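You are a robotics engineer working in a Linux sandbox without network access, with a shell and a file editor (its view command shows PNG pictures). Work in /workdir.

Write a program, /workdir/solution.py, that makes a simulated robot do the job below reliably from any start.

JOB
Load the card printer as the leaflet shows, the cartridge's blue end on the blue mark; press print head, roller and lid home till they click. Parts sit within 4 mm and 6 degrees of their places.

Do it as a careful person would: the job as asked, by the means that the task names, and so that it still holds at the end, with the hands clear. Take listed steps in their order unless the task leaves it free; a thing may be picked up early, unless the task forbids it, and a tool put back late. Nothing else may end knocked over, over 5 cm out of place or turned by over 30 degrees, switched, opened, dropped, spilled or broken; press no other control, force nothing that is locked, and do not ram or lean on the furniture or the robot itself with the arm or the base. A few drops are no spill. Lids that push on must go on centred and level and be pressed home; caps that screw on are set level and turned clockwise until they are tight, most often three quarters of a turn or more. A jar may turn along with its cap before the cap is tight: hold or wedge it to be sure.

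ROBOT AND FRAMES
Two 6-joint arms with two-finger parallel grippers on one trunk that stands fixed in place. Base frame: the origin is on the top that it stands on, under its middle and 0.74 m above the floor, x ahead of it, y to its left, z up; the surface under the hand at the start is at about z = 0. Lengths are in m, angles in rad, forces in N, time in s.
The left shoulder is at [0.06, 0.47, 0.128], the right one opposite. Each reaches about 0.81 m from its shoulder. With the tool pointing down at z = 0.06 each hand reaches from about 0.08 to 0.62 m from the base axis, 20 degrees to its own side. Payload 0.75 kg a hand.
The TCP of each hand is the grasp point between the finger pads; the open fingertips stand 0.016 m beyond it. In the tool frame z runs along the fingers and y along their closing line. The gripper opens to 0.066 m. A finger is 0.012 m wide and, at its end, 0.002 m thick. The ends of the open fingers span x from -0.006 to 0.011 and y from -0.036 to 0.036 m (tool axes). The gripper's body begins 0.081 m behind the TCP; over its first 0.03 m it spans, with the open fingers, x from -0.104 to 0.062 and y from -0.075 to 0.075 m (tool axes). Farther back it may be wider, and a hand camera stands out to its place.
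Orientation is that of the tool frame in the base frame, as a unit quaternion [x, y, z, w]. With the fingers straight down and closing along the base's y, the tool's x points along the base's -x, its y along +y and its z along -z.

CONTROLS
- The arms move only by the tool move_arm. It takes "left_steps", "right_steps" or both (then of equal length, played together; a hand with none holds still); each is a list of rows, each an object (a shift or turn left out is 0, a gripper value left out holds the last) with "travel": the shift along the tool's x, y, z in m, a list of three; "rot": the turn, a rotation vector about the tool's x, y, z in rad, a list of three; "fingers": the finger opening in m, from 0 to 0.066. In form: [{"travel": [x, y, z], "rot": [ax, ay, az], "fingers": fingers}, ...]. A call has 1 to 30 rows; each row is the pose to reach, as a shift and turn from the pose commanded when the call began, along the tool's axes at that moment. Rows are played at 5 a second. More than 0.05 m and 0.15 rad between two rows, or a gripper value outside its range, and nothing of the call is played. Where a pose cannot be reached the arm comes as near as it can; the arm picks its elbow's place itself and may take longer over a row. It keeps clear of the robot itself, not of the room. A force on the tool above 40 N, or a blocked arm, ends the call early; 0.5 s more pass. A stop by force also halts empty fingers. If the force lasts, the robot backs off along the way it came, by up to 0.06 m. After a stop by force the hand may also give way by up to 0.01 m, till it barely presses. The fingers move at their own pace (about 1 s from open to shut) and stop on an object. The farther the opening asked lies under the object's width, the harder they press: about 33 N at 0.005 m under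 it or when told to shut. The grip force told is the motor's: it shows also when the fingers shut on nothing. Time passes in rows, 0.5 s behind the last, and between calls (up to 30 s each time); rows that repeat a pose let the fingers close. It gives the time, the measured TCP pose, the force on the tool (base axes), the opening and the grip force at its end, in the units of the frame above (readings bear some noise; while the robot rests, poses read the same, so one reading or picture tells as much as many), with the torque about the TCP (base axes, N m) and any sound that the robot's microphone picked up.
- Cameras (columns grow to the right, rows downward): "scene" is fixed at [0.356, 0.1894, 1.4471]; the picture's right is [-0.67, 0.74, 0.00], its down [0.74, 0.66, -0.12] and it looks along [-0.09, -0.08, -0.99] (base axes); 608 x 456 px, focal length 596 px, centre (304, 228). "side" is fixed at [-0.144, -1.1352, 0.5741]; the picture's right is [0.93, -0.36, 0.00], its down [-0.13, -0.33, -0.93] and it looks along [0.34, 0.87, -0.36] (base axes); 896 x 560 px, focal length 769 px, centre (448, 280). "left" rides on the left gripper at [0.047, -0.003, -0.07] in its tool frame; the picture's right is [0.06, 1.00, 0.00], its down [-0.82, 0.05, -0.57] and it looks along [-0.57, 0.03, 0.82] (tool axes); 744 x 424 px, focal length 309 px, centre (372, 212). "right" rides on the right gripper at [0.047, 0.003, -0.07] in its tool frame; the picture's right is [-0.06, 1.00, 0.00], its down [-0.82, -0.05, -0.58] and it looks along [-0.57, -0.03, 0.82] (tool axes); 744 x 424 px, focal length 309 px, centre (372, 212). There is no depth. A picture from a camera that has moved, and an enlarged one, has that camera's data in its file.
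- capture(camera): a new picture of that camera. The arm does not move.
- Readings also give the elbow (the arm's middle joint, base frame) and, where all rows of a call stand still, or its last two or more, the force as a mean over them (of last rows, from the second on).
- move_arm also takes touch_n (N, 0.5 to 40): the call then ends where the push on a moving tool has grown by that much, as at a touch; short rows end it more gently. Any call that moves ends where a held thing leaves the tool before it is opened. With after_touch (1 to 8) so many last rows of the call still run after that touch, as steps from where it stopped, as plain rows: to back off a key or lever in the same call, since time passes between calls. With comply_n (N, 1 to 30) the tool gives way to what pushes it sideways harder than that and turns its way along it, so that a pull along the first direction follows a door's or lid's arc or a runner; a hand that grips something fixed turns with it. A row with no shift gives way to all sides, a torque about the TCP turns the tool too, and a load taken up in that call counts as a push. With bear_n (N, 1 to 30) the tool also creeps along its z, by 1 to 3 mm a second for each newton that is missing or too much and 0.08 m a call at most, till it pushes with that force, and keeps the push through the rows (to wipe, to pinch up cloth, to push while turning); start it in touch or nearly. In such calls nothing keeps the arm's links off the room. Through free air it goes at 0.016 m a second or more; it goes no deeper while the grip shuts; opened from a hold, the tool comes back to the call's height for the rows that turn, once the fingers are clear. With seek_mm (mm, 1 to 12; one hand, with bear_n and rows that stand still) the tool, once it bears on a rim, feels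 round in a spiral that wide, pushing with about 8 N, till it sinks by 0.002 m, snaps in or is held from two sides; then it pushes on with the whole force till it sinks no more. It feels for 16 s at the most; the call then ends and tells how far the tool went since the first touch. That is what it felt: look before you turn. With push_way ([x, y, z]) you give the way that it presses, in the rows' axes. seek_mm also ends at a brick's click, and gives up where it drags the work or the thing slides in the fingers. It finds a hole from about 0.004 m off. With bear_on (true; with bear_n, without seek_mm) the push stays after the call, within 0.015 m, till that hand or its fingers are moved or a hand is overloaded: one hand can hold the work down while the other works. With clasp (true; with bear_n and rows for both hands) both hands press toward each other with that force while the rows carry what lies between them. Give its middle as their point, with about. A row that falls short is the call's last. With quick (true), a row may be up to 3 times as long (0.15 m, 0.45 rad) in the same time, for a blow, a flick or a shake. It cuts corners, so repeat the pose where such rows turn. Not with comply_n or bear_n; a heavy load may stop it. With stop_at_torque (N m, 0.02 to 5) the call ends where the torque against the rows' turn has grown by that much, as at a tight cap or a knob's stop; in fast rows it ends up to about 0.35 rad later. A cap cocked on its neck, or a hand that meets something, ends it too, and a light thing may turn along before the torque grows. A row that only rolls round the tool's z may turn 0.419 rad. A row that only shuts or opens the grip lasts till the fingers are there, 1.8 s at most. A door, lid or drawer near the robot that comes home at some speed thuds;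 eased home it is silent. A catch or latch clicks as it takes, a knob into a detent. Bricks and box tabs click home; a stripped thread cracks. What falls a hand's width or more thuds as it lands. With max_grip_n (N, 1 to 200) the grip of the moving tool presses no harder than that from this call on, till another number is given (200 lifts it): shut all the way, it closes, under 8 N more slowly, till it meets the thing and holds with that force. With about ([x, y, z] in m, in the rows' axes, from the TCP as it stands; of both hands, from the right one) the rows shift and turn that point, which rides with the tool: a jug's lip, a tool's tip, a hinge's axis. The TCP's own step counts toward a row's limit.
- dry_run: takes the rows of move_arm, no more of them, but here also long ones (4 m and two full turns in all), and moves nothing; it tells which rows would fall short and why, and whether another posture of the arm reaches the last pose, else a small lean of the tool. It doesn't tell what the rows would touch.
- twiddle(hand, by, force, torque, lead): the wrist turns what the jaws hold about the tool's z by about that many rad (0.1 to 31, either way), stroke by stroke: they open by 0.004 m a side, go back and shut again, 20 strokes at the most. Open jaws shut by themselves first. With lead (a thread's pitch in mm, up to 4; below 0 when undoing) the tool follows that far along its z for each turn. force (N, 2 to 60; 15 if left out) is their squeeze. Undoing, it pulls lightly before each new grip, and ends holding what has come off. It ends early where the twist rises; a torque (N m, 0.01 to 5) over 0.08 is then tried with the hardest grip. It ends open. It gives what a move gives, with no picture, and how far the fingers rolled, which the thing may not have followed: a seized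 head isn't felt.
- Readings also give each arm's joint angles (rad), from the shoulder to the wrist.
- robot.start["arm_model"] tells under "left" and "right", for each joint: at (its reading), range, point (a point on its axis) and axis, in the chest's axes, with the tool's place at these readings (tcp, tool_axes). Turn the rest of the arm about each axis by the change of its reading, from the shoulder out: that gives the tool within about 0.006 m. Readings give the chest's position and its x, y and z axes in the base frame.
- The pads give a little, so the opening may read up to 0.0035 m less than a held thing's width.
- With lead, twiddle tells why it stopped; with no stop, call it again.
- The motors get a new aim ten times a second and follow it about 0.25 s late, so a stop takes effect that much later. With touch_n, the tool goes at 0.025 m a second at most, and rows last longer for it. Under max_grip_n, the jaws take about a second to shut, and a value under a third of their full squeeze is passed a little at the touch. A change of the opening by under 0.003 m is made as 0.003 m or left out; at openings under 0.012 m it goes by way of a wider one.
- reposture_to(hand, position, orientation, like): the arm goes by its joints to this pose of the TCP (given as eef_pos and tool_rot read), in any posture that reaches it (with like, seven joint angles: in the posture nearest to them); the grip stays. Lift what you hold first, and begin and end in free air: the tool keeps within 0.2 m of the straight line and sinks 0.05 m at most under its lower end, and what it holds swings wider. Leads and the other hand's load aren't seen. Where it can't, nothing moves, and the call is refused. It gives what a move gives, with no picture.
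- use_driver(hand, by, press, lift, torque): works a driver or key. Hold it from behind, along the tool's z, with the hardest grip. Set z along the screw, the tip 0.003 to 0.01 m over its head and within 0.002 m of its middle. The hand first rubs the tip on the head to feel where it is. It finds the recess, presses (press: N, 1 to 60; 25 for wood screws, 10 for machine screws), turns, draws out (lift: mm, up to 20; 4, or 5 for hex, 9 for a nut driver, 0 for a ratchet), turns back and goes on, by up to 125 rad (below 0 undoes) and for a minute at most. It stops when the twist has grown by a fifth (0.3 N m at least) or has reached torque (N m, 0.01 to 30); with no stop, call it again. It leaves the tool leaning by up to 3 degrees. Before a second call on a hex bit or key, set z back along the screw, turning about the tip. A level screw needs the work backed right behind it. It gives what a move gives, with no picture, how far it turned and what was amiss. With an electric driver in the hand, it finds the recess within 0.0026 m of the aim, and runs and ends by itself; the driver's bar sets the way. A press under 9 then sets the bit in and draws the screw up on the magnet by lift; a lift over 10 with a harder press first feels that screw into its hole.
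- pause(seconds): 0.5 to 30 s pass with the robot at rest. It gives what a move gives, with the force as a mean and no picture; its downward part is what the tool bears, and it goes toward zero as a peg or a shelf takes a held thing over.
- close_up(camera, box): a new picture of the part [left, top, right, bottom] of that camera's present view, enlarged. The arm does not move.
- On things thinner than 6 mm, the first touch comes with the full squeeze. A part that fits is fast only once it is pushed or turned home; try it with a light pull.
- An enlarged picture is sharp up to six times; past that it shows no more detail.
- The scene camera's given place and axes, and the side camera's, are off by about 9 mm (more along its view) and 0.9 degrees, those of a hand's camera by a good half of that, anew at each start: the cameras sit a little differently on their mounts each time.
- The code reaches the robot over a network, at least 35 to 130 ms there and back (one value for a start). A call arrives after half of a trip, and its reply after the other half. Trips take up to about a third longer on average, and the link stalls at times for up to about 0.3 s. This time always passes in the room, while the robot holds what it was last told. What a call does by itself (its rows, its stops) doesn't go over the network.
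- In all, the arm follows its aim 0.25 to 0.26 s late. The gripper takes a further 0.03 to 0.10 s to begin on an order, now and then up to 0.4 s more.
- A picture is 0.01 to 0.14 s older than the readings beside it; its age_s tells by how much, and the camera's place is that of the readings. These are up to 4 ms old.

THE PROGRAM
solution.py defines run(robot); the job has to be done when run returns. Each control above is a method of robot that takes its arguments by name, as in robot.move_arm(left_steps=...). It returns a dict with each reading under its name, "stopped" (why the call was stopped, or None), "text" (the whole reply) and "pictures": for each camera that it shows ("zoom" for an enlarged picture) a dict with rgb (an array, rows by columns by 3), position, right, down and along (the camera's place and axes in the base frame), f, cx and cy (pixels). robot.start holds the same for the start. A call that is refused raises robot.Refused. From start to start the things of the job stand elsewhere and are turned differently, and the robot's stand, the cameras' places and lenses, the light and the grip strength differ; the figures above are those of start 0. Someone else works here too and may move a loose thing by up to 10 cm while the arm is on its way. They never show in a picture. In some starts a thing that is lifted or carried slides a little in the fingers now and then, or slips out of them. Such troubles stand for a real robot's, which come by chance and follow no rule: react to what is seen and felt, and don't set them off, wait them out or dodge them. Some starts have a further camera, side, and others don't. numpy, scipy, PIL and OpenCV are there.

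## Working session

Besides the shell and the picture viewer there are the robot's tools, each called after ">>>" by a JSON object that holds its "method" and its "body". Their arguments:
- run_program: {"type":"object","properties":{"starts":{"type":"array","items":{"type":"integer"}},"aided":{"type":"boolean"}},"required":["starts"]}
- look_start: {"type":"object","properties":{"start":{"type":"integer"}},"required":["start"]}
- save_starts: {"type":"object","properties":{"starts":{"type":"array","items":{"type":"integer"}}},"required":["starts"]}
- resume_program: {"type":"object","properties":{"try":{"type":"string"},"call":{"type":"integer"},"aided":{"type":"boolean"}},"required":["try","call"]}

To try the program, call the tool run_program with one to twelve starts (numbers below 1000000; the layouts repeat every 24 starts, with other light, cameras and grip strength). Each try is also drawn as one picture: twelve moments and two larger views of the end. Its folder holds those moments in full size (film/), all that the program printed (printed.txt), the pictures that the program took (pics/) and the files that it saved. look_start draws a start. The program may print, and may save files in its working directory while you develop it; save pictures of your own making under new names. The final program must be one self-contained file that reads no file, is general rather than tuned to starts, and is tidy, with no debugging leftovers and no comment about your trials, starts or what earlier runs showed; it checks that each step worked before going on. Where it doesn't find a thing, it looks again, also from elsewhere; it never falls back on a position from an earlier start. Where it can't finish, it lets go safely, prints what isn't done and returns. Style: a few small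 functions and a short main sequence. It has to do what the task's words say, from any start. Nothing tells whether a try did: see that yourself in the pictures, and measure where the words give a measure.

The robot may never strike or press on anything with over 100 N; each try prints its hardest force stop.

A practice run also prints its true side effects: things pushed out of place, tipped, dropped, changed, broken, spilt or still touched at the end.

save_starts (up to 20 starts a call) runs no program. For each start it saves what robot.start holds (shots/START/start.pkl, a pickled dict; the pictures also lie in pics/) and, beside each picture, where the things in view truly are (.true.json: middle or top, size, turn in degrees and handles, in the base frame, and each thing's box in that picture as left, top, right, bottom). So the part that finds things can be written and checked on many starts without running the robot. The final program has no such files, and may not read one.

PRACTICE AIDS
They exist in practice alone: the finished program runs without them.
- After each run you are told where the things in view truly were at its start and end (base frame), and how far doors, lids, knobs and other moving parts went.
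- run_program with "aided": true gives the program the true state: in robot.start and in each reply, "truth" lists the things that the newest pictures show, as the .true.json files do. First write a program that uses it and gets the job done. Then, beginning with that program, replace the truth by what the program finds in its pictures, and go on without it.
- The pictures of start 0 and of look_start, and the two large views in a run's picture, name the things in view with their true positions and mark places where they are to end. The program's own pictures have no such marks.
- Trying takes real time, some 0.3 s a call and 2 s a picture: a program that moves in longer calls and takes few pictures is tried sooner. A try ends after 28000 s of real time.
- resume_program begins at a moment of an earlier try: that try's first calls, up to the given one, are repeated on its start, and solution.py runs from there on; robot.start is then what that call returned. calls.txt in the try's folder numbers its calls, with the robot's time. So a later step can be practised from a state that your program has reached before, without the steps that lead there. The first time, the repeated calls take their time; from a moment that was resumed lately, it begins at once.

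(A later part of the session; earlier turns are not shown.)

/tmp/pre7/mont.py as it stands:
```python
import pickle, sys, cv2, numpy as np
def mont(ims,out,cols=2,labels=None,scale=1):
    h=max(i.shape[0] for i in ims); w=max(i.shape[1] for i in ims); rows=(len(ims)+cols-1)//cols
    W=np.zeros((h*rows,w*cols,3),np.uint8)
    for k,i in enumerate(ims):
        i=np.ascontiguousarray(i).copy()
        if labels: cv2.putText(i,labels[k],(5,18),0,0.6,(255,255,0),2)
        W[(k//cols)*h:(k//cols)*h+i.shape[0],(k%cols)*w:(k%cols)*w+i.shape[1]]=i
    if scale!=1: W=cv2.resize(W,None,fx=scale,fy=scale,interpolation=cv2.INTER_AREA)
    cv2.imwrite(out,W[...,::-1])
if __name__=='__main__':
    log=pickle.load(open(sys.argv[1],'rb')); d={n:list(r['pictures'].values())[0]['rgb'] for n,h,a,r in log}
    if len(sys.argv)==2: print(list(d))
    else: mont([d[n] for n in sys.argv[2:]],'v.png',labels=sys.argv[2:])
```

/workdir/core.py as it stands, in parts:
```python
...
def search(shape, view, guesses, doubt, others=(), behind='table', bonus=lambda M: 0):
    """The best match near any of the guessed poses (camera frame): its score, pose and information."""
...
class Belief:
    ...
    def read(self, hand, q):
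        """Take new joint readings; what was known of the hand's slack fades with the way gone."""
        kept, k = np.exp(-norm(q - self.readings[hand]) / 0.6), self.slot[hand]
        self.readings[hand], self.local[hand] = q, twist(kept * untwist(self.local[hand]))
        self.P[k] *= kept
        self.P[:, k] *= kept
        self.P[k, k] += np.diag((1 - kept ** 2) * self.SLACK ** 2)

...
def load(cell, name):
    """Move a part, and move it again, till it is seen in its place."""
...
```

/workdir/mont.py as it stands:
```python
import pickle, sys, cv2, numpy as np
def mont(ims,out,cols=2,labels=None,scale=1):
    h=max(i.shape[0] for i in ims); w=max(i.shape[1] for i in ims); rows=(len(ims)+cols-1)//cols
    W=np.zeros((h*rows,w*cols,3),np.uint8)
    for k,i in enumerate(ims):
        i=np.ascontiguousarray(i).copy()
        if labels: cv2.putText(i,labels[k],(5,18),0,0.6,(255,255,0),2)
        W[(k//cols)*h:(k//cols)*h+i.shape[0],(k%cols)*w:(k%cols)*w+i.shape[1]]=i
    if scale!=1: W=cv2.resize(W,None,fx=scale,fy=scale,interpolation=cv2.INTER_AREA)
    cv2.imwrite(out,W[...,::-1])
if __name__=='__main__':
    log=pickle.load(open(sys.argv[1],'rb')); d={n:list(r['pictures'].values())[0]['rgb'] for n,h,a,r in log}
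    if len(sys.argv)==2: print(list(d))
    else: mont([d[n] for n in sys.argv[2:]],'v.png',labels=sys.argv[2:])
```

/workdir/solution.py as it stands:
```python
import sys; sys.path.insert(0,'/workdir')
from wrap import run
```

```bash
cd /workdir && sed -n 1232,1500p core.py
```

```text
# ---------------------------------------------------------------- planning

Grasp = collections.namedtuple('Grasp', 'part hand tool thickness opening cost skews')
Move = collections.namedtuple('Move', 'grasp pick goal last')
Seat = collections.namedtuple('Seat', 'holder pose depth grip clicks')

# The parts in the leaflet's order: what takes each, where, how deep it goes in, the grip it bears, whether it clicks.
SEATS = {
    'head': Seat('printer', shift(0, HEAD_Y * MM, FLOOR * MM) @ turn(2, 90 * DEG), 7.2 * MM, 200, True),
    'roller': Seat('printer', shift(0, ROLLER_Y * MM, FLOOR * MM) @ turn(2, 90 * DEG), 7.2 * MM, 200, True),
    'cartridge': Seat('printer', shift(0, HEAD_Y * MM, FLOOR * MM), 11.4 * MM, 200, False),
    'lid': Seat('printer', shift(0, BAY * MM, 98.5 * MM), 6.5 * MM, 200, True),
    'hopper': Seat('printer', shift(0, TRAY_Y * MM, 60.3 * MM), 11.7 * MM, 22, False),
    'pack': Seat('hopper', shift(z=3 * MM), 53 * MM, 20, False),
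    'weight': Seat('hopper', shift(z=33 * MM), 23 * MM, 200, False),
}

# Where each can be held: the axis that the pads close along, their place and the thickness there (mm), and a cost.
CLOSING = {'x': turn(2, 90 * DEG) @ DOWN, 'y': DOWN, 'z': turn(0, -90 * DEG) @ DOWN}
HANDLES = {
    'head': [('x', (0, 0, 17), 12, 0), ('x', (0, 0, 22), 12, 0.4), ('x', (0, 20, 4.5), 24, 1),
             ('y', (0, 0, 23.5), 28, 0.2), ('y', (0, 0, 27), 28, 0.7), ('y', (0, 0, 4.5), 60, 1.5),
             ('z', (0, 0, 14.5), 29, 0.2), ('z', (0, 27, 7.1), 14.2, 0.8)],
    'roller': [('x', (0, 0, 30), 12, 0), ('x', (0, 0, 35), 12, 0.3), ('x', (0, 29, 17), 20, 1.2),
               ('x', (0, 31, 8), 20, 1.5), ('y', (0, 0, 31), 28, 0), ('y', (0, 0, 35), 28, 0.15),
               ('y', (0, 0, 39), 28, 0.4), ('z', (0, 29, 10.9), 21.8, 1.2)],
    'cartridge': [('y', (0, 0, 49), 12, 0), ('x', (0, 0, 49), 34, 0), ('y', (0, 0, 54), 12, 0.3),
                  ('x', (0, 0, 54), 34, 0.3), ('x', (36.5, 0, 6), 3, 1.5), ('z', (34, 45, 20.5), 41, 2)],
    'lid': [('x', (0, 0, 40), 12, 0), ('x', (0, 0, 45), 12, 0.3), ('x', (66, 0, 13), 4, 1), ('x', (66, 60, 13), 4, 2),
            ('y', (0, 0, 44), 60, 2), ('y', (0, 102, 13), 4, 1.5), ('y', (45, 102, 13), 4, 2),
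            ('z', (60, 0, 16), 32, 2)],
    'hopper': [('y', (0, 45.5, 39), 3, 0), ('y', (10, 45.5, 44), 3, 0.5), ('x', (29.5, 31, 44), 3, 1),
               ('x', (0, 35, 12), 62, 2.5), ('z', (21, 0, 1.5), 3, 1)],
    'pack': [('x', (0, 0, 17), 54, 0), ('x', (0, 28, 16), 54, 1),
             ('z', (16, 0, 15), 30, 0.7), ('z', (15, 30, 15), 30, 1)],
    'weight': [('x', (0, 0, 19), 12, 0), ('x', (0, 8, 24), 12, 0.4), ('x', (0, 32, 5), 52, 1),
               ('y', (0, 0, 19), 36, 0), ('y', (0, 0, 24), 36, 0.3), ('y', (0, 0, 29), 36, 0.7),
               ('z', (18, 0, 5), 10, 1), ('z', (0, 33, 5), 10, 1.2)],
}
LIFT, BACK = 0.065, shift(z=-0.06)
# In a tight place the hand may come in askew; the part then swings into line with the pads as they close.
SKEWS = [(PAD @ turn(0, roll * DEG) @ turn(2, spin * DEG) @ shift(z=-abs(roll) / 6 * MM) @ inv(PAD),
          abs(roll) / 6 + abs(spin) / 12) for roll in (0, -12, 12) for spin in (0, -20, 20)]
EASE = np.array([0.2, 0.2, 0.6, 0.3, 0.3, 0.3])
TABLE, WALL = np.array([[(-2, -2, -0.5), (2, 2, 0)]]), np.array([[(0, -2, 0), (2, 2, 2.)]])
BULK = {name: shape.boxes for name, shape in SHAPES.items()}
BULK['leaflet'] = MM * np.array([[(-153, -213, -200), (153, 213, 3)]])


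def cloud(piece, pitch):
    """Points all through a piece of eight corners."""
    points = piece.reshape(2, 2, 2, 3)
    for axis in range(3):
        a, b = np.moveaxis(points, axis, 0)
        points = np.linspace(a, b, 2 + int(norm(b - a, axis=-1).max() / pitch), axis=axis)
    return points.reshape(-1, 3)


@functools.cache
def hand_cloud(mm, load=None, pitch=0.008):
    """Points of the fingers, the hand, the forearm and a load, each group with the clearance that it should have."""
    return [(np.vstack([cloud(piece, pitch) for piece in finger_pieces(mm * MM)]), 0.008),
            (np.vstack([cloud(piece, 0.02) for piece in HAND]), 0.018), (cloud(LIMBS[2][1], 0.035), 0.03),
            (cloud(box_corners(SHAPES[load]), 0.02) if load else np.zeros((0, 3)), 0.012)]


def distances(obstacles, points, far=0.06):
    least = np.full(len(points), far)
    for back, boxes in obstacles:
        p = apply(back, points)
        k = np.flatnonzero(((p > boxes.min((0, 1)) - far) & (p < boxes.max((0, 1)) + far)).all(1))
        least[k] = np.minimum(least[k], np.maximum(boxes[:, :1] - p[k], p[k] - boxes[:, 1:]).max(2).min(0))
    return least


def obstacles_but(cell, *names):
    things = [(inv(cell.belief.pose(name)), BULK[name]) for name in cell.known(*names)]
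    return [(EYE, ROOM.boxes), (shift(-cell.top[1, 0]), WALL)] + things


def clearance(cell, obstacles, hand, q, width, load=None):
    """How much room the arm has at a posture: 1 is enough, 0 is a touch."""
    belief = cell.belief
    frames = [belief.local[hand + ' base'] @ F for F in links(SIDE[hand], q + belief.offsets[hand])]
    places = frames[-1], frames[-1], frames[2], frames[-1] @ belief.local.get(load, EYE)
    own = [(inv(frames[i]), piece[None, [0, -1]]) for i, piece in LIMBS[:2]]
    return min(distances(obstacles + own * (F is not frames[2]), apply(F, points)).min(initial=1) / wanted
               for F, (points, wanted) in zip(places, hand_cloud(round(width / MM), load)))


@functools.cache
def grasps_of(name):
    """All ways to take a part by a handle without touching the rest of it. Each part is the same turned half round."""
    grasps = {}
    for axis, (x, y, z), thickness, cost in HANDLES[name]:
        opening = min(round(OPEN / MM), thickness + 18)
        margin = min(2.5, (opening - thickness) / 2)

        def clear(T, *widths):
            return all(distances([(T, BULK[name])], points, 0.003).min() > (margin - 0.6) * MM
                       for mm in widths for points, _ in hand_cloud(mm, None, 0.004)[:2])

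        for side, tilt, flip in itertools.product({y, -y} if x else {y}, range(0, 360, 10), (0, np.pi)):
            tool = shift(x * MM, side * MM, z * MM) @ CLOSING[axis] @ turn(1, tilt * DEG) @ turn(2, flip) @ inv(PAD)
            if clear(tool, opening, (opening + thickness) / 2 + margin, thickness + 2 * margin):
                skews = [extra if clear(tool @ skew, opening) else np.inf for skew, extra in SKEWS]
                for T, hand in itertools.product((tool, turn(2, np.pi) @ tool), SIDE):
                    grasps[(hand, *T.round(5).flat)] = Grasp(name, hand, T, thickness * MM, opening * MM, cost, skews)
    return list(grasps.values())


def stops(T):
    """The tool's poses at a grasp, lifted from it, and drawn back from it."""
    return T, shift(z=LIFT) @ T, T @ BACK


def room_to_work(cell, obstacles, grasp, T):
    """The least clearance while a hand comes to tool pose T, grips and lifts."""
    return min(clearance(cell, obstacles, grasp.hand, cell.belief.posture(grasp.hand, V), width)
               for V, width in zip((T, *stops(T)), (grasp.thickness, grasp.opening, grasp.thickness, grasp.opening)))


def lean(T):
    return np.arccos(-T[..., 2, 2].clip(-1, 1))


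def strain(cell, hand, T, opening, leeway=0.):
    """The cost of working at each tool pose in T, for being near the joints' limits or the table, or leaning."""
    cost, k = np.full(len(T), np.inf), np.flatnonzero(lean(T) < (75 + 100 * leeway) * DEG)
    body, tips = ((T[k, 2, :3] @ np.vstack(pieces).T).min(1) + T[k, 2, 3] + 0.1 * leeway
                  for pieces in (HAND, finger_pieces(opening)))
    k, body = k[(body > 0.008) & (tips > 0.001)], body[(body > 0.008) & (tips > 0.001)]
    q = cell.belief.posture(hand, np.array(stops(T[k])))
    margin = np.minimum(q - LOWEST, HIGHEST - q) / EASE
    cramp = ((1 - margin).clip(0) ** 2).sum(2).T @ [1.5, 0.5, 0.5]
    cost[k] = cramp + lean(T[k]) ** 2 + 3 * (1 - body / 0.02).clip(0) ** 2
    cost[k[margin.min((0, 2)) < -2 * leeway]] = np.inf
    return cost


def free_spots(cell, name, rests):
    """Poses on the table at which a part can be put down, and a cost for how cramped, far off or unsteady each is."""
    pitch, low = 0.005, np.array([-0.2, -0.7, 0.01])
    ground = low + pitch * np.moveaxis(np.mgrid[:200, :280, :1], 0, -1)[:, :, 0]
    free = distances(obstacles_but(cell, name), ground.reshape(-1, 3), 0.15).reshape(ground.shape[:2])
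    free = np.minimum(free, np.minimum(ground[..., :2] - cell.top[0], cell.top[1] - ground[..., :2]).min(2))
    grid, spots = level_grid(np.arange(0.07, 0.54, 0.02), np.arange(-0.48, 0.49, 0.02)).reshape(-1, 3), []
    way = norm(grid - cell.belief.pose(name)[:3, 3], axis=1)
    for (rest, rarity), a in itertools.product(rests, range(0, 360 // len(twins(name, EYE)), 30)):
        T = turn(2, a * DEG) @ rest
        under = np.round((grid[:, None] + apply(T, cloud(box_corners(SHAPES[name]), 0.04)) - low) / pitch).astype(int)
        room = free[under[..., 0], under[..., 1]].min(1)
        while room[k := room.argmax()] > 0.02:
            spots.append((shift(*grid[k]) @ T, 0.012 / min(room[k], 0.12) + 0.4 * way[k] + 30 * rarity))
            room[norm(grid - grid[k], axis=1) < 0.05] = 0
    return [pose for pose, _ in spots], np.array([cost for _, cost in spots])


def resting_place(cell, hand, name, opening):
    """Where the part in this hand is best put down; at worst it goes down as it hangs."""
    local, obstacles = cell.belief.local[name], obstacles_but(cell, name)
    spots, cost = free_spots(cell, name, RESTS[name] + [(lying(name, DOWN @ local), 0.2)])
    tools = spots @ inv(local)
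    cost += strain(cell, hand, tools, opening) + 1.5 * norm(tools[:, :3, 3] - cell.belief.pose(hand)[:3, 3], axis=1)
    for k in np.argsort(cost)[:np.isfinite(cost).sum()]:
        if all(clearance(cell, obstacles, hand, cell.belief.posture(hand, T), opening) > 0.6 for T in stops(tools[k])):
            return spots[k]
    raise Hopeless(f'there is no room for the {name}')


def teetering(name):
    """Poses on an edge from which a part drops upright when it is let go."""
    size = SHAPES[name].bounds()[1]
    return [(lying(name, turn(axis, share * np.arctan2(size[1 - axis], 0.4 * size[2]))), share / 10)
            for axis in (0, 1) for share in (0.35, 0.65)]


def cheapest_moves(cost, final):
    """The cheapest chain of (pose, grasp) for picks and placings, from a first pose to one with a final cost.

    Also gives for each first pose and grasp the cost of the best chain that begins so.
    """
    n, to_go, before = len(SKEWS), final, None
    while not np.array_equal(to_go, before):
        placed = (cost[n:] + to_go[n:, None]).min(0) + 1.5
        before, to_go = to_go, np.minimum(final, (cost + placed).min(1))
    chain, pose = [], to_go[:n].argmin()
    while to_go[pose] < final[pose]:
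        grasp = (cost[pose] + placed).argmin()
        chain += [(pose, grasp), (pose := n + (cost[n:, grasp] + to_go[n:]).argmin(), grasp)]
    return chain, cost[:n] + placed


def plan(cell, name, failures):
    """How to take a part, and where to put it next: its seat, or a spot from which that can be reached."""
    here, grasps, obstacles, n = cell.belief.pose(name), grasps_of(name), obstacles_but(cell, name), len(SKEWS)
    seats = twins(name, cell.belief.pose(SEATS[name].holder) @ SEATS[name].pose)
    spots, spot_costs = free_spots(cell, name, [rest for rest in RESTS[name] if rest[1] <= STEADY * (here[2, 2] < 0.9)])
    edges, edge_costs = free_spots(cell, name, teetering(name) if here[2, 2] < 0.9 else [])
    poses, ends = np.array([here] * n + seats + spots + edges), n + np.arange(len(seats))
    final = np.float32([np.inf] * n + [0] * len(seats) + [np.inf] * len(spots) + [11] * len(edges))

    def tools(grasp):
        T = poses @ grasp.tool
        T[:n] @= np.array([skew for skew, _ in SKEWS])
        return T

    def costs(grasp):
        T = tools(grasp)
        blame = sum(blame for failed, blame in failures
                    if failed.hand == grasp.hand and near(failed.tool, grasp.tool, 3, 15))
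        cost = strain(cell, grasp.hand, T, grasp.opening) + grasp.cost / 2 + blame
        cost[ends] = 2 * cost[ends] + (lean(T[ends]) / (32 * DEG)) ** 4
        return np.float32(cost + np.r_[grasp.skews, [0] * len(seats), spot_costs, edge_costs])

    cost, checked = np.array([costs(grasp) for grasp in grasps]).T, set()
    while True:
        chain, totals = cheapest_moves(cost, final)
        if checked.issuperset(chain):
            break
        best = np.argsort(totals, axis=None)[:12 + len(checked)]
        firsts = [divmod(k, len(grasps)) for k in best if totals.flat[k] < np.inf]
        for pose, k in set(chain + firsts) - checked:
            room = room_to_work(cell, obstacles, grasps[k], tools(grasps[k])[pose])
            cost[pose, k] += 3 * max(0, 1 - room) ** 2 if room > 0.25 else np.inf
            checked.add((pose, k))
    if not chain:
        return None
    (start, k), (goal, _) = chain[:2]
    return Move(grasps[k], grasps[k].tool @ SKEWS[start][0], poses[goal], goal in ends)


def travel(cell, arm, T):
    """Take the tool to T, over and round all that is in the way; a load is carried no higher than it has to be."""
    belief, hand, load = cell.belief, arm.hand, cell.load_of(arm.hand)
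    obstacles, shoulder = obstacles_but(cell, load) + [(EYE, TABLE)], np.array([0.06, 0.47 * arm.side])
    a, b = arm.goal, belief.posture(hand, T).clip(LOWEST, HIGHEST)

    def via(share, height, reach, floor=True):
        V = belief.tool(hand, a + share * (b - a))
        out = V[:2, 3] - shoulder
        V[:3, 3] = *(shoulder + unit(out) * np.clip(norm(out), 0.2, reach)), max(V[2, 3] * floor, height)
        return belief.posture(hand, V).clip(LOWEST, HIGHEST)

    def risk(path):
        postures = [q for a, b in itertools.pairwise(path) for q in strides(arm.side, a, b, 0.03)]
        return sum(0.02 + 0.25 * bool(load) * tool_pose(arm.side, q)[2, 3]
                   + max(0, 1.8 - clearance(cell, obstacles, hand, q, arm.width, load)) ** 3 for q in postures)

    levels = ((0.13, 0.6), (0.16, 0.58), (0.19, 0.56), (0.22, 0.53), (0.25, 0.5), (0.3, 0.42), (0.3, 0.3))
    paths = [[a, b]] + [[a, via(0, *level), via(1, *level), b] for level in levels]
    if load:
        low = belief.tool(hand, a)[2, 3], 0.6, False
        paths += [[a, via(share / 2, *low), via(share, *low), via(share + 0.15, *level), via(1, *level), b]
                  for share in (0.35, 0.6, 0.8) for level in levels[:5]]
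    arm.follow([q for q in min(paths, key=risk)[1:] for _ in range(2)])


def park(cell, *arms):
    for arm in arms:
        T = shift(0.22, 0.5 * arm.side, 0.28) @ DOWN
        if norm(gap(cell.belief.tool(arm.hand, arm.goal), T)[:3]) > 0.03:
            travel(cell, arm, T)


# ---------------------------------------------------------------- the job

# Where the left hand looks around from (the right one mirrors it): x, y, heading and lean.
```

```bash
cd /workdir && ls shots | tr '\n' ' '; ls shots/0 shots/0/pics; cat lf.py | head -30; cat shots/0/pics/*scene.true.json | head -50
```

```text
0 1 10 11 12 13 14 15 16 17 18 19 2 20 21 22 23 24 25 26 27 28 29 3 30 31 32 33 34 35 4 45 48 49 5 51 6 69 7 8 9 93 shots/0:
pics
start.pkl

shots/0/pics:
000_left.json
000_left.png
000_left.true.json
000_right.json
000_right.png
000_right.true.json
000_scene.json
000_scene.png
000_scene.true.json
000_side.json
000_side.png
000_side.true.json
from dev import *
ims=[]
for s in (0,1,2,3,4,6):
    st=pickle.load(open(f'shots/{s}/start.pkl','rb'))
    for cam in ('scene','side'):
        t=[t for t in json.load(open(f'shots/{s}/pics/000_{cam}.true.json'))['things'] if 'leaflet' in t['name']]
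        if not t: continue
        t=t[0]; v=mkview(st['pictures'][cam])
        F=shift(t['centre'][0],t['centre'][1],0)@turn(2,(t['yaw']+90)*DEG); T=F@shift(-.0965,0,.002)@turn(1,-62*DEG)@shift(.148)
        sc,M,H=search(SHAPES['leaflet'],v,[inv(v.pose)@T],np.diag(spreads(15,3)**2),behind=None)
        print(s,cam,round(sc,2),gap(T,v.pose@M)*U)
        if s in(0,3):
            im=draw('leaflet',v,M,z=2); b=np.array(t['box'])*2; ims.append(im[max(b[1]-30,0):b[3]+30,max(b[0]-30,0):b[2]+30])
mont(ims,'v.png',cols=4)
{"time_s": 0.0, "things": [{"name": "ribbon cartridge", "centre": [0.349, 0.266, 0.031], "size": [0.12, 0.076, 0.062], "yaw": -5.0, "tilt": 0, "foot_top_z": [0.0, 0.062], "box": [314, 305, 373, 358]}, {"name": "card hopper", "centre": [0.162, -0.159, 0.028], "size": [0.094, 0.062, 0.056], "yaw": 96.0, "tilt": 0, "foot_top_z": [0.0, 0.056], "box": [248, 128, 288, 175]}, {"name": "blank card pack", "centre": [0.255, 0.377, 0.015], "size": [0.086, 0.054, 0.03], "yaw": -41.0, "tilt": 0, "foot_top_z": [0.0, 0.03], "box": [385, 316, 425, 344]}, {"name": "card weight", "centre": [0.118, 0.225, 0.017], "size": [0.084, 0.052, 0.034], "yaw": 6.0, "tilt": 0, "foot_top_z": [0.0, 0.034], "box": [379, 225, 412, 247]}, {"name": "print head", "centre": [0.413, 0.098, 0.012], "size": [0.024, 0.06, 0.029], "yaw": -174.0, "tilt": 90, "foot_top_z": [0.0, 0.024], "box": [259, 292, 282, 312]}, {"name": "cleaning roller", "centre": [0.56, 0.336, 0.01], "size": [0.02, 0.066, 0.044], "yaw": 46.0, "tilt": 90, "foot_top_z": [0.0, 0.02], "box": [290, 405, 319, 426]}, {"name": "printer lid", "centre": [0.328, -0.341, 0.028], "size": [0.208, 0.136, 0.056], "yaw": -93.0, "tilt": 0, "foot_top_z": [0.0, 0.056], "box": [116, 105, 212, 203]}, {"name": "card printer", "centre": [0.305, -0.015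, 0.053], "size": [0.35, 0.15, 0.105], "yaw": -90.0, "tilt": 0, "foot_top_z": [0.0, 0.105], "box": [193, 183, 337, 304]}, {"name": "card printer leaflet", "centre": [0.564, 0.009, 0.133], "size": [0.42, 0.193, 0.265], "yaw": -86.0, "tilt": 0, "foot_top_z": [0.0, 0.265], "box": [80, 236, 296, 416]}]}
```

```bash
cd /workdir && ls runs/038_start112/pics | head -20; cat runs/038_start112/pics/$(ls runs/038_start112/pics | grep scene.json | head -1)
```

```text
000_left.json
000_left.png
000_right.json
000_right.png
000_scene.json
000_scene.png
000_side.json
000_side.png
001_scene.json
001_scene.png
002_left.json
002_left.png
003_right.json
003_right.png
007_scene.json
007_scene.png
008_zoom.json
008_zoom.png
009_zoom.json
009_zoom.png
{"position": [0.0326, -0.2009, 1.1932], "right": [0.6142, -0.7891, 0.0], "down": [-0.7556, -0.5882, -0.2882], "along": [0.2274, 0.177, -0.9576], "f": 480.1, "cx": 304.0, "cy": 228.0, "age_s": 0.066}
```

```bash
cd /workdir && cat > mk1.py <<'E'
import glob,json,cv2,numpy as np,re,sys
tiles=[];leafs=[]
for d in sorted(glob.glob('runs/03[678]_start*'),key=lambda d:int(d.split('start')[1])):
    s=int(d.split('start')[1])
    t=open(d+'/trace.txt').read()
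    P=np.array(eval(re.search(r'truth printer (\[.*\])',t)[1])); m=re.search(r'truth leaflet (\[.*\]) (\S+)',t); L=np.array(eval(m[1])); ly=np.radians(float(m[2])+90)
    f=sorted(glob.glob(d+'/pics/*_scene.png'))[2]; c=json.load(open(f[:-3]+'json')); im=cv2.imread(f)
    R=np.array([c['right'],c['down'],c['along']])
    def samp(pts):
        q=(pts-c['position'])@R.T; uv=(q[...,:2]/q[...,2:]*c['f']+[c['cx'],c['cy']]).astype(np.float32)
        return cv2.remap(im,uv,None,cv2.INTER_CUBIC)
    y,x=np.meshgrid(np.linspace(.2,-.2,300),np.linspace(.09,-.09,135))
    o=samp(np.stack([P[0]+x,P[1]+y,0*x+.06],-1)); cv2.putText(o,str(s%24),(2,14),0,.5,(0,0,255),1); tiles.append(o)
    v,u=np.meshgrid(np.linspace(.22,-.22,300),np.linspace(.16,-.16,210))
    loc=np.stack([u*np.cos(np.radians(60)),v,u*np.sin(np.radians(60))],-1); Rz=np.array([[np.cos(ly),-np.sin(ly),0],[np.sin(ly),np.cos(ly),0],[0,0,1]])
    o=samp(loc@Rz.T+L); cv2.putText(o,str(s%24),(2,14),0,.5,(0,0,255),1); leafs.append(o)
for name,T in (('v1.png',tiles),('v2.png',leafs)):
    T=T+[T[0]*0]*(-len(T)%5)
    cv2.imwrite(name,np.vstack([np.hstack(T[i:i+5]) for i in range(0,len(T),5)]))
E
python3 mk1.py
```

```text
(no output)
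```

View /workdir/v1.png

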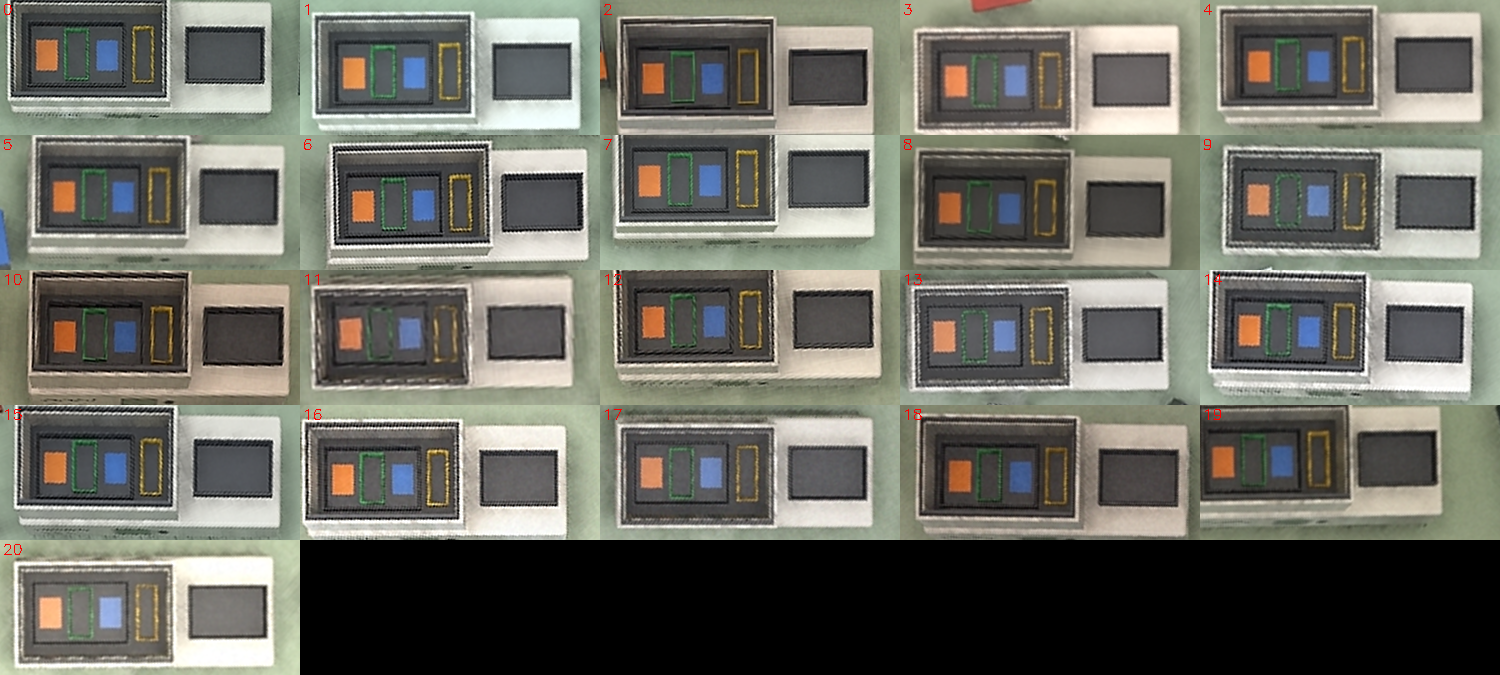

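View /workdir/v2.png

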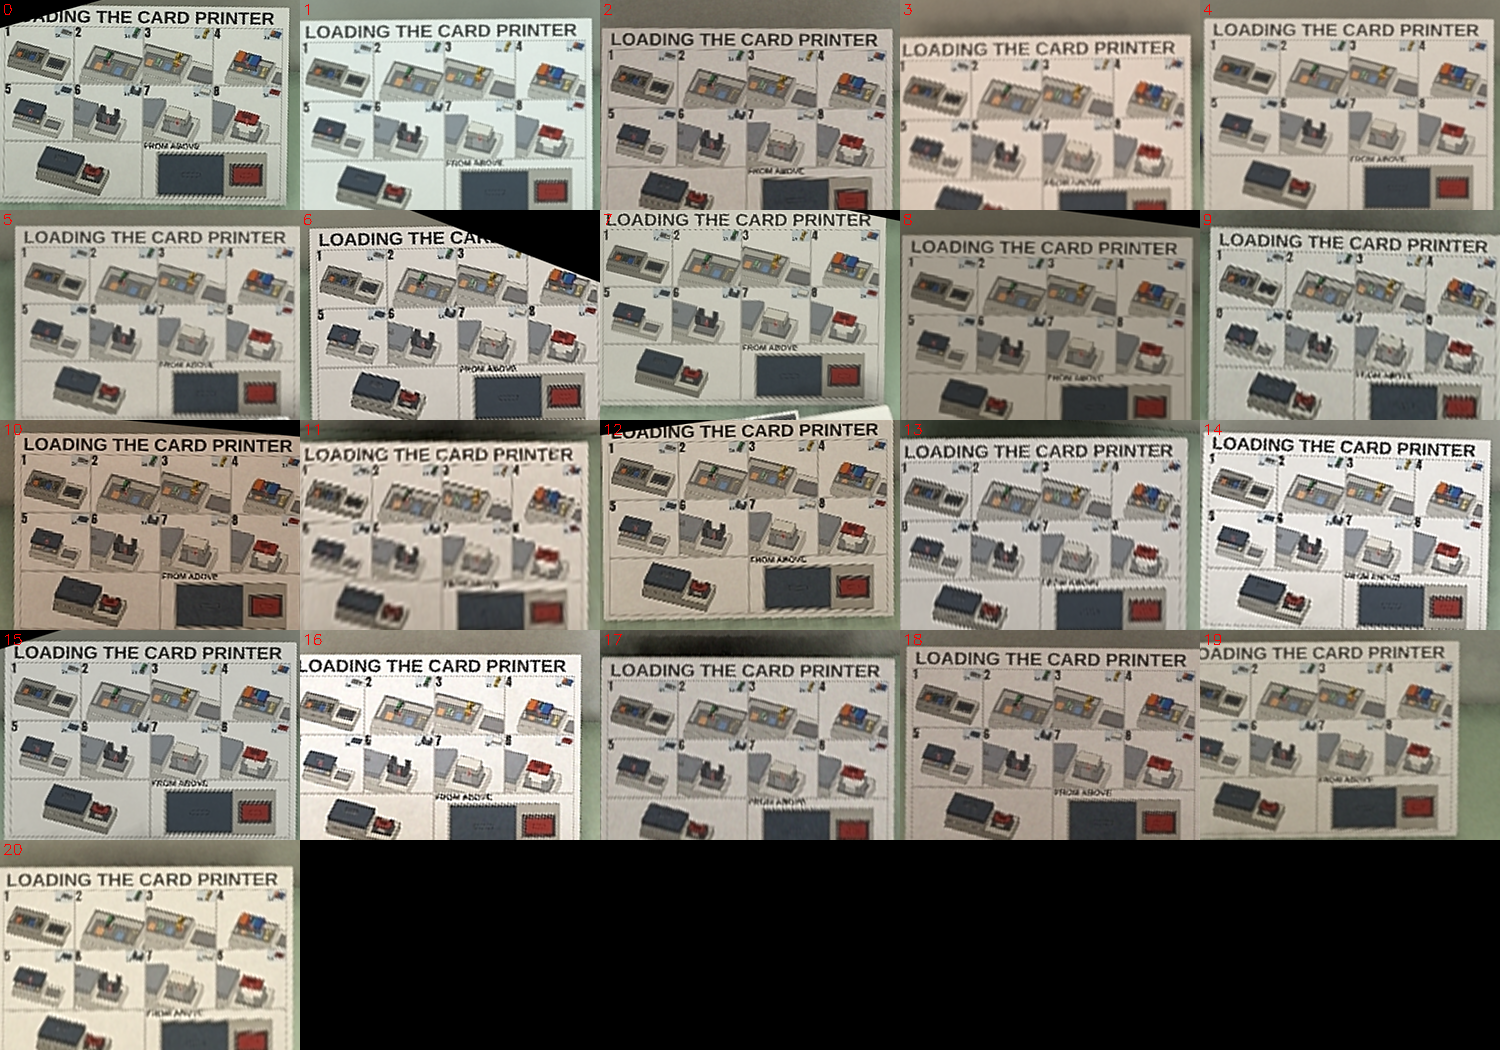

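```bash
cd /workdir && cp core.py solution.py; df -h . | tail -1; du -sh runs; python3 -c "
for s in (117,118,119,200003,314159,777770,524291): print(s,s%24)"
```

```text
/dev/vda        252G  5.9G   76G   8% /
4.1G	runs
117 21
118 22
119 23
200003 11
314159 23
777770 2
524291 11
```

>>> {"method": "run_program", "body": {"starts": [117,118,119,200003,314159,777770,524293]}}

```text
start 117: the program ran to its end; ended at 929 s after 417 calls; force stops 0; side effects: none; picture: runs/039_start117/film.png
truly, at the start (base frame, m): ribbon cartridge middle [0.347, 0.213, 0.031], turned 149.0 degrees; card hopper middle [0.181, -0.342, 0.028], turned 156.0 degrees; blank card pack middle [0.223, 0.348, 0.015], turned -46.0 degrees; card weight middle [0.437, 0.334, 0.017], turned 1.0 degrees; print head middle [0.116, 0.178, 0.012], turned 107.0 degrees; cleaning roller middle [0.024, 0.249, 0.01], turned -23.0 degrees; printer lid middle [0.36, -0.392, 0.028], turned -93.0 degrees; card printer middle [0.255, -0.065, 0.053], turned -90.0 degrees; card printer leaflet middle [0.534, -0.06, 0.133], turned -90.0 degrees
truly, at the end (base frame, m): ribbon cartridge middle [0.255, 0.019, 0.091], turned -90.0 degrees; card hopper middle [0.255, -0.175, 0.088], turned 90.0 degrees; blank card pack middle [0.256, -0.174, 0.079], turned 90.0 degrees; card weight middle [0.255, -0.177, 0.111], turned 90.0 degrees; print head middle [0.255, 0.02, 0.075], turned 90.0 degrees; cleaning roller middle [0.255, -0.068, 0.082], turned 90.0 degrees; printer lid middle [0.255, 0.0, 0.126], turned -90.0 degrees

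start 118: the program ran to its end; ended at 906 s after 404 calls; force stops 0; side effects: none; picture: runs/039_start118/film.png
truly, at the start (base frame, m): ribbon cartridge middle [0.402, 0.19, 0.031], turned -27.0 degrees; card hopper middle [0.289, -0.443, 0.028], turned -10.0 degrees; blank card pack middle [0.147, 0.246, 0.015], turned 28.0 degrees; card weight middle [0.547, 0.276, 0.017], turned -70.0 degrees; print head middle [0.16, 0.099, 0.012], turned 77.0 degrees; cleaning roller middle [0.294, 0.308, 0.01], turned 156.0 degrees; printer lid middle [0.506, -0.422, 0.028], turned -137.0 degrees; card printer middle [0.355, -0.065, 0.053], turned -90.0 degrees; card printer leaflet middle [0.629, -0.046, 0.133], turned -89.0 degrees
truly, at the end (base frame, m): ribbon cartridge middle [0.355, 0.02, 0.091], turned -90.0 degrees; card hopper middle [0.355, -0.176, 0.088], turned -90.0 degrees; blank card pack middle [0.355, -0.177, 0.079], turned -90.0 degrees; card weight middle [0.357, -0.177, 0.111], turned 89.0 degrees; print head middle [0.355, 0.02, 0.075], turned -90.0 degrees; cleaning roller middle [0.355, -0.068, 0.082], turned 90.0 degrees; printer lid middle [0.355, 0.0, 0.126], turned -90.0 degrees

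start 119: the program ran to its end; ended at 1455 s after 559 calls; force stops 0; side effects: none; picture: runs/039_start119/film.png
truly, at the start (base frame, m): ribbon cartridge middle [0.014, 0.208, 0.031], turned -103.0 degrees; card hopper middle [0.104, -0.293, 0.028], turned 171.0 degrees; blank card pack middle [0.356, 0.189, 0.015], turned -6.0 degrees; card weight middle [0.208, 0.301, 0.017], turned 83.0 degrees; print head middle [0.379, -0.051, 0.012], turned 126.0 degrees; cleaning roller middle [0.233, 0.204, 0.01], turned 118.0 degrees; printer lid middle [0.474, -0.43, 0.028], turned 9.0 degrees; card printer middle [0.255, -0.065, 0.053], turned -90.0 degrees; card printer leaflet middle [0.534, -0.06, 0.133], turned -90.0 degrees
truly, at the end (base frame, m): ribbon cartridge middle [0.254, 0.02, 0.091], turned -90.0 degrees; card hopper middle [0.255, -0.176, 0.088], turned 90.0 degrees; blank card pack middle [0.254, -0.175, 0.079], turned -90.0 degrees; card weight middle [0.255, -0.177, 0.111], turned 89.0 degrees; cleaning roller middle [0.255, -0.068, 0.082], turned 90.0 degrees; printer lid middle [0.255, 0.0, 0.126], turned -90.0 degrees

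start 200003: the program ran to its end; ended at 953 s after 413 calls; force stops 0; side effects: none; picture: runs/039_start200003/film.png
truly, at the start (base frame, m): ribbon cartridge middle [0.446, 0.216, 0.031], turned 89.0 degrees; card hopper middle [0.224, -0.337, 0.028], turned -95.0 degrees; blank card pack middle [0.373, 0.412, 0.015], turned -174.0 degrees; card weight middle [0.29, 0.269, 0.017], turned 3.0 degrees; print head middle [0.603, 0.336, 0.012], turned 178.0 degrees; cleaning roller middle [0.215, 0.156, 0.01], turned -16.0 degrees; printer lid middle [0.542, -0.419, 0.028], turned -11.0 degrees; card printer middle [0.355, -0.065, 0.053], turned -90.0 degrees; card printer leaflet middle [0.621, -0.068, 0.133], turned -89.0 degrees
truly, at the end (base frame, m): ribbon cartridge middle [0.355, 0.02, 0.091], turned -90.0 degrees; card hopper middle [0.355, -0.176, 0.088], turned 90.0 degrees; blank card pack middle [0.355, -0.176, 0.079], turned 90.0 degrees; card weight middle [0.357, -0.178, 0.111], turned 90.0 degrees; print head middle [0.355, 0.02, 0.075], turned 90.0 degrees; cleaning roller middle [0.355, -0.068, 0.082], turned -90.0 degrees; printer lid middle [0.355, 0.0, 0.126], turned 90.0 degrees

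start 314159: the program ran to its end; ended at 1107 s after 445 calls; force stops 0; side effects: none; picture: runs/039_start314159/film.png
truly, at the start (base frame, m): ribbon cartridge middle [0.014, 0.208, 0.031], turned -103.0 degrees; card hopper middle [0.104, -0.293, 0.028], turned 171.0 degrees; blank card pack middle [0.356, 0.189, 0.015], turned -6.0 degrees; card weight middle [0.208, 0.301, 0.017], turned 83.0 degrees; print head middle [0.379, -0.051, 0.012], turned 126.0 degrees; cleaning roller middle [0.233, 0.204, 0.01], turned 118.0 degrees; printer lid middle [0.474, -0.43, 0.028], turned 9.0 degrees; card printer middle [0.255, -0.065, 0.053], turned -90.0 degrees; card printer leaflet middle [0.534, -0.06, 0.133], turned -90.0 degrees
truly, at the end (base frame, m): ribbon cartridge middle [0.255, 0.02, 0.091], turned -90.0 degrees; card hopper middle [0.255, -0.176, 0.088], turned 90.0 degrees; blank card pack middle [0.255, -0.176, 0.079], turned 90.0 degrees; card weight middle [0.255, -0.178, 0.111], turned 90.0 degrees; print head middle [0.255, 0.02, 0.075], turned 90.0 degrees; cleaning roller middle [0.255, -0.068, 0.082], turned -90.0 degrees; printer lid middle [0.255, 0.0, 0.126], turned 90.0 degrees

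start 777770: the program ran to its end; ended at 1075 s after 486 calls; force stops 1, the hardest at 41 N; side effects: none; picture: runs/039_start777770/film.png
truly, at the start (base frame, m): ribbon cartridge middle [0.417, 0.22, 0.031], turned 7.0 degrees; card hopper middle [0.112, -0.141, 0.028], turned -85.0 degrees; blank card pack middle [0.358, 0.446, 0.015], turned -148.0 degrees; card weight middle [0.615, 0.306, 0.017], turned -121.0 degrees; print head middle [0.31, 0.283, 0.012], turned -173.0 degrees; cleaning roller middle [0.222, 0.247, 0.01], turned 93.0 degrees; printer lid middle [0.402, -0.401, 0.028], turned 98.0 degrees; card printer middle [0.355, -0.015, 0.053], turned -90.0 degrees; card printer leaflet middle [0.612, -0.014, 0.133], turned -92.0 degrees
truly, at the end (base frame, m): card hopper middle [0.356, -0.126, 0.088], turned -90.0 degrees; blank card pack middle [0.356, -0.125, 0.079], turned -90.0 degrees; card weight middle [0.356, -0.125, 0.111], turned 90.0 degrees; print head middle [0.355, 0.07, 0.075], turned 90.0 degrees; cleaning roller middle [0.355, -0.018, 0.082], turned 90.0 degrees; printer lid middle [0.355, 0.05, 0.126], turned -90.0 degrees

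start 524293: the program ran to its end; ended at 1016 s after 421 calls; force stops 0; side effects: none; picture: runs/039_start524293/film.png
truly, at the start (base frame, m): ribbon cartridge middle [0.398, 0.322, 0.031], turned 139.0 degrees; card hopper middle [0.159, -0.2, 0.028], turned -43.0 degrees; blank card pack middle [0.03, 0.14, 0.015], turned -114.0 degrees; card weight middle [0.252, 0.456, 0.017], turned -97.0 degrees; print head middle [0.19, 0.02, 0.012], turned 171.0 degrees; cleaning roller middle [0.137, 0.15, 0.01], turned -12.0 degrees; printer lid middle [0.362, -0.375, 0.028], turned 109.0 degrees; card printer middle [0.305, -0.015, 0.053], turned -90.0 degrees; card printer leaflet middle [0.56, 0.006, 0.133], turned -85.0 degrees
truly, at the end (base frame, m): ribbon cartridge middle [0.305, 0.07, 0.091], turned -90.0 degrees; card hopper middle [0.305, -0.126, 0.088], turned 90.0 degrees; blank card pack middle [0.306, -0.127, 0.079], turned -91.0 degrees; card weight middle [0.306, -0.125, 0.111], turned -90.0 degrees; print head middle [0.305, 0.07, 0.075], turned -90.0 degrees; cleaning roller middle [0.305, -0.018, 0.082], turned 90.0 degrees; printer lid middle [0.305, 0.05, 0.126], turned 90.0 degrees
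```

```bash
cd /workdir && cat runs/039_start*/printed.txt; grep -n -i "stop\|heard" runs/039_start777770/calls.txt | head -20; sed -n 1,5p runs/039_start777770/calls.txt; cat mp.py
python3 - <<'E'
import glob,re,ast,numpy as np
W=dict(cartridge=(85,91),hopper=(-110,88),pack=(-110,79),weight=(-110,111))
O={n:[] for n in W}
for d in sorted(glob.glob('/workdir/runs/0[23]*/trace.txt')):
    t=open(d).read(); T={m[1]:np.array(ast.literal_eval(m[2]))*1e3 for m in re.finditer(r'truth (\w+) (\[.*\]) (\S+) (\S+)',t)}
    if 'printer' not in T: continue
    P=T['printer']
    for n,(y,z) in W.items():
        o=T[n]-[P[0],P[1]+y,z]
        if abs(o).max()<6 and abs(o[2])<1.5: O[n].append(o[:2])
for n,o in O.items():
    o=np.array(o); print(n,len(o),o.mean(0).round(2),o.std(0).round(2),np.sort(np.linalg.norm(o,axis=1))[-6:].round(1), [dict(zip(*map(list,np.unique(o[:,k].round().astype(int),return_counts=True)))) for k in (0,1)])
E
```

```text
1 0.1 s capture
2 0.3 s capture
3 0.7 s capture
4 4.0 s move_arm
5 10.3 s move_arm
import sys,cv2,glob
from mont import mont
d=sys.argv[1]; opts=dict(a.split('=') for a in sys.argv[2:] if '=' in a); ns=[a for a in sys.argv[2:] if '=' not in a]
fs=[glob.glob(f'{d}/pics/{int(n):03d}_*.png')[0] for n in ns]
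mont([(255*(cv2.imread(f)[...,::-1]/255.)**.7).astype('uint8') for f in fs],'v.png',int(opts.get('c',3)),[f.split('/')[-1][:-4] for f in fs],float(opts.get('s',.6)))
cartridge 66 [-0.02  0.12] [0.48 0.44] [1.  1.4 1.4 1.4 1.4 1.4] [{np.int64(-1): np.int64(8), np.int64(0): np.int64(51), np.int64(1): np.int64(7)}, {np.int64(-1): np.int64(3), np.int64(0): np.int64(52), np.int64(1): np.int64(11)}]
hopper 59 [ 0.24 -0.73] [0.5  0.52] [1.4 1.4 1.4 1.4 2.  2. ] [{np.int64(-1): np.int64(2), np.int64(0): np.int64(41), np.int64(1): np.int64(16)}, {np.int64(-2): np.int64(2), np.int64(-1): np.int64(39), np.int64(0): np.int64(18)}]
pack 56 [ 0.3  -0.55] [0.78 0.71] [1.4 1.4 2.  2.  2.2 2.2] [{np.int64(-1): np.int64(11), np.int64(0): np.int64(17), np.int64(1): np.int64(28)}, {np.int64(-2): np.int64(4), np.int64(-1): np.int64(26), np.int64(0): np.int64(23), np.int64(1): np.int64(3)}]
weight 55 [ 0.09 -0.98] [1.32 1.17] [2.8 3.  3.6 3.6 3.6 3.6] [{np.int64(-2): np.int64(7), np.int64(-1): np.int64(13), np.int64(0): np.int64(15), np.int64(1): np.int64(8), np.int64(2): np.int64(12)}, {np.int64(-3): np.int64(5), np.int64(-2): np.int64(14), np.int64(-1): np.int64(19), np.int64(0): np.int64(9), np.int64(1): np.int64(8)}]
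```

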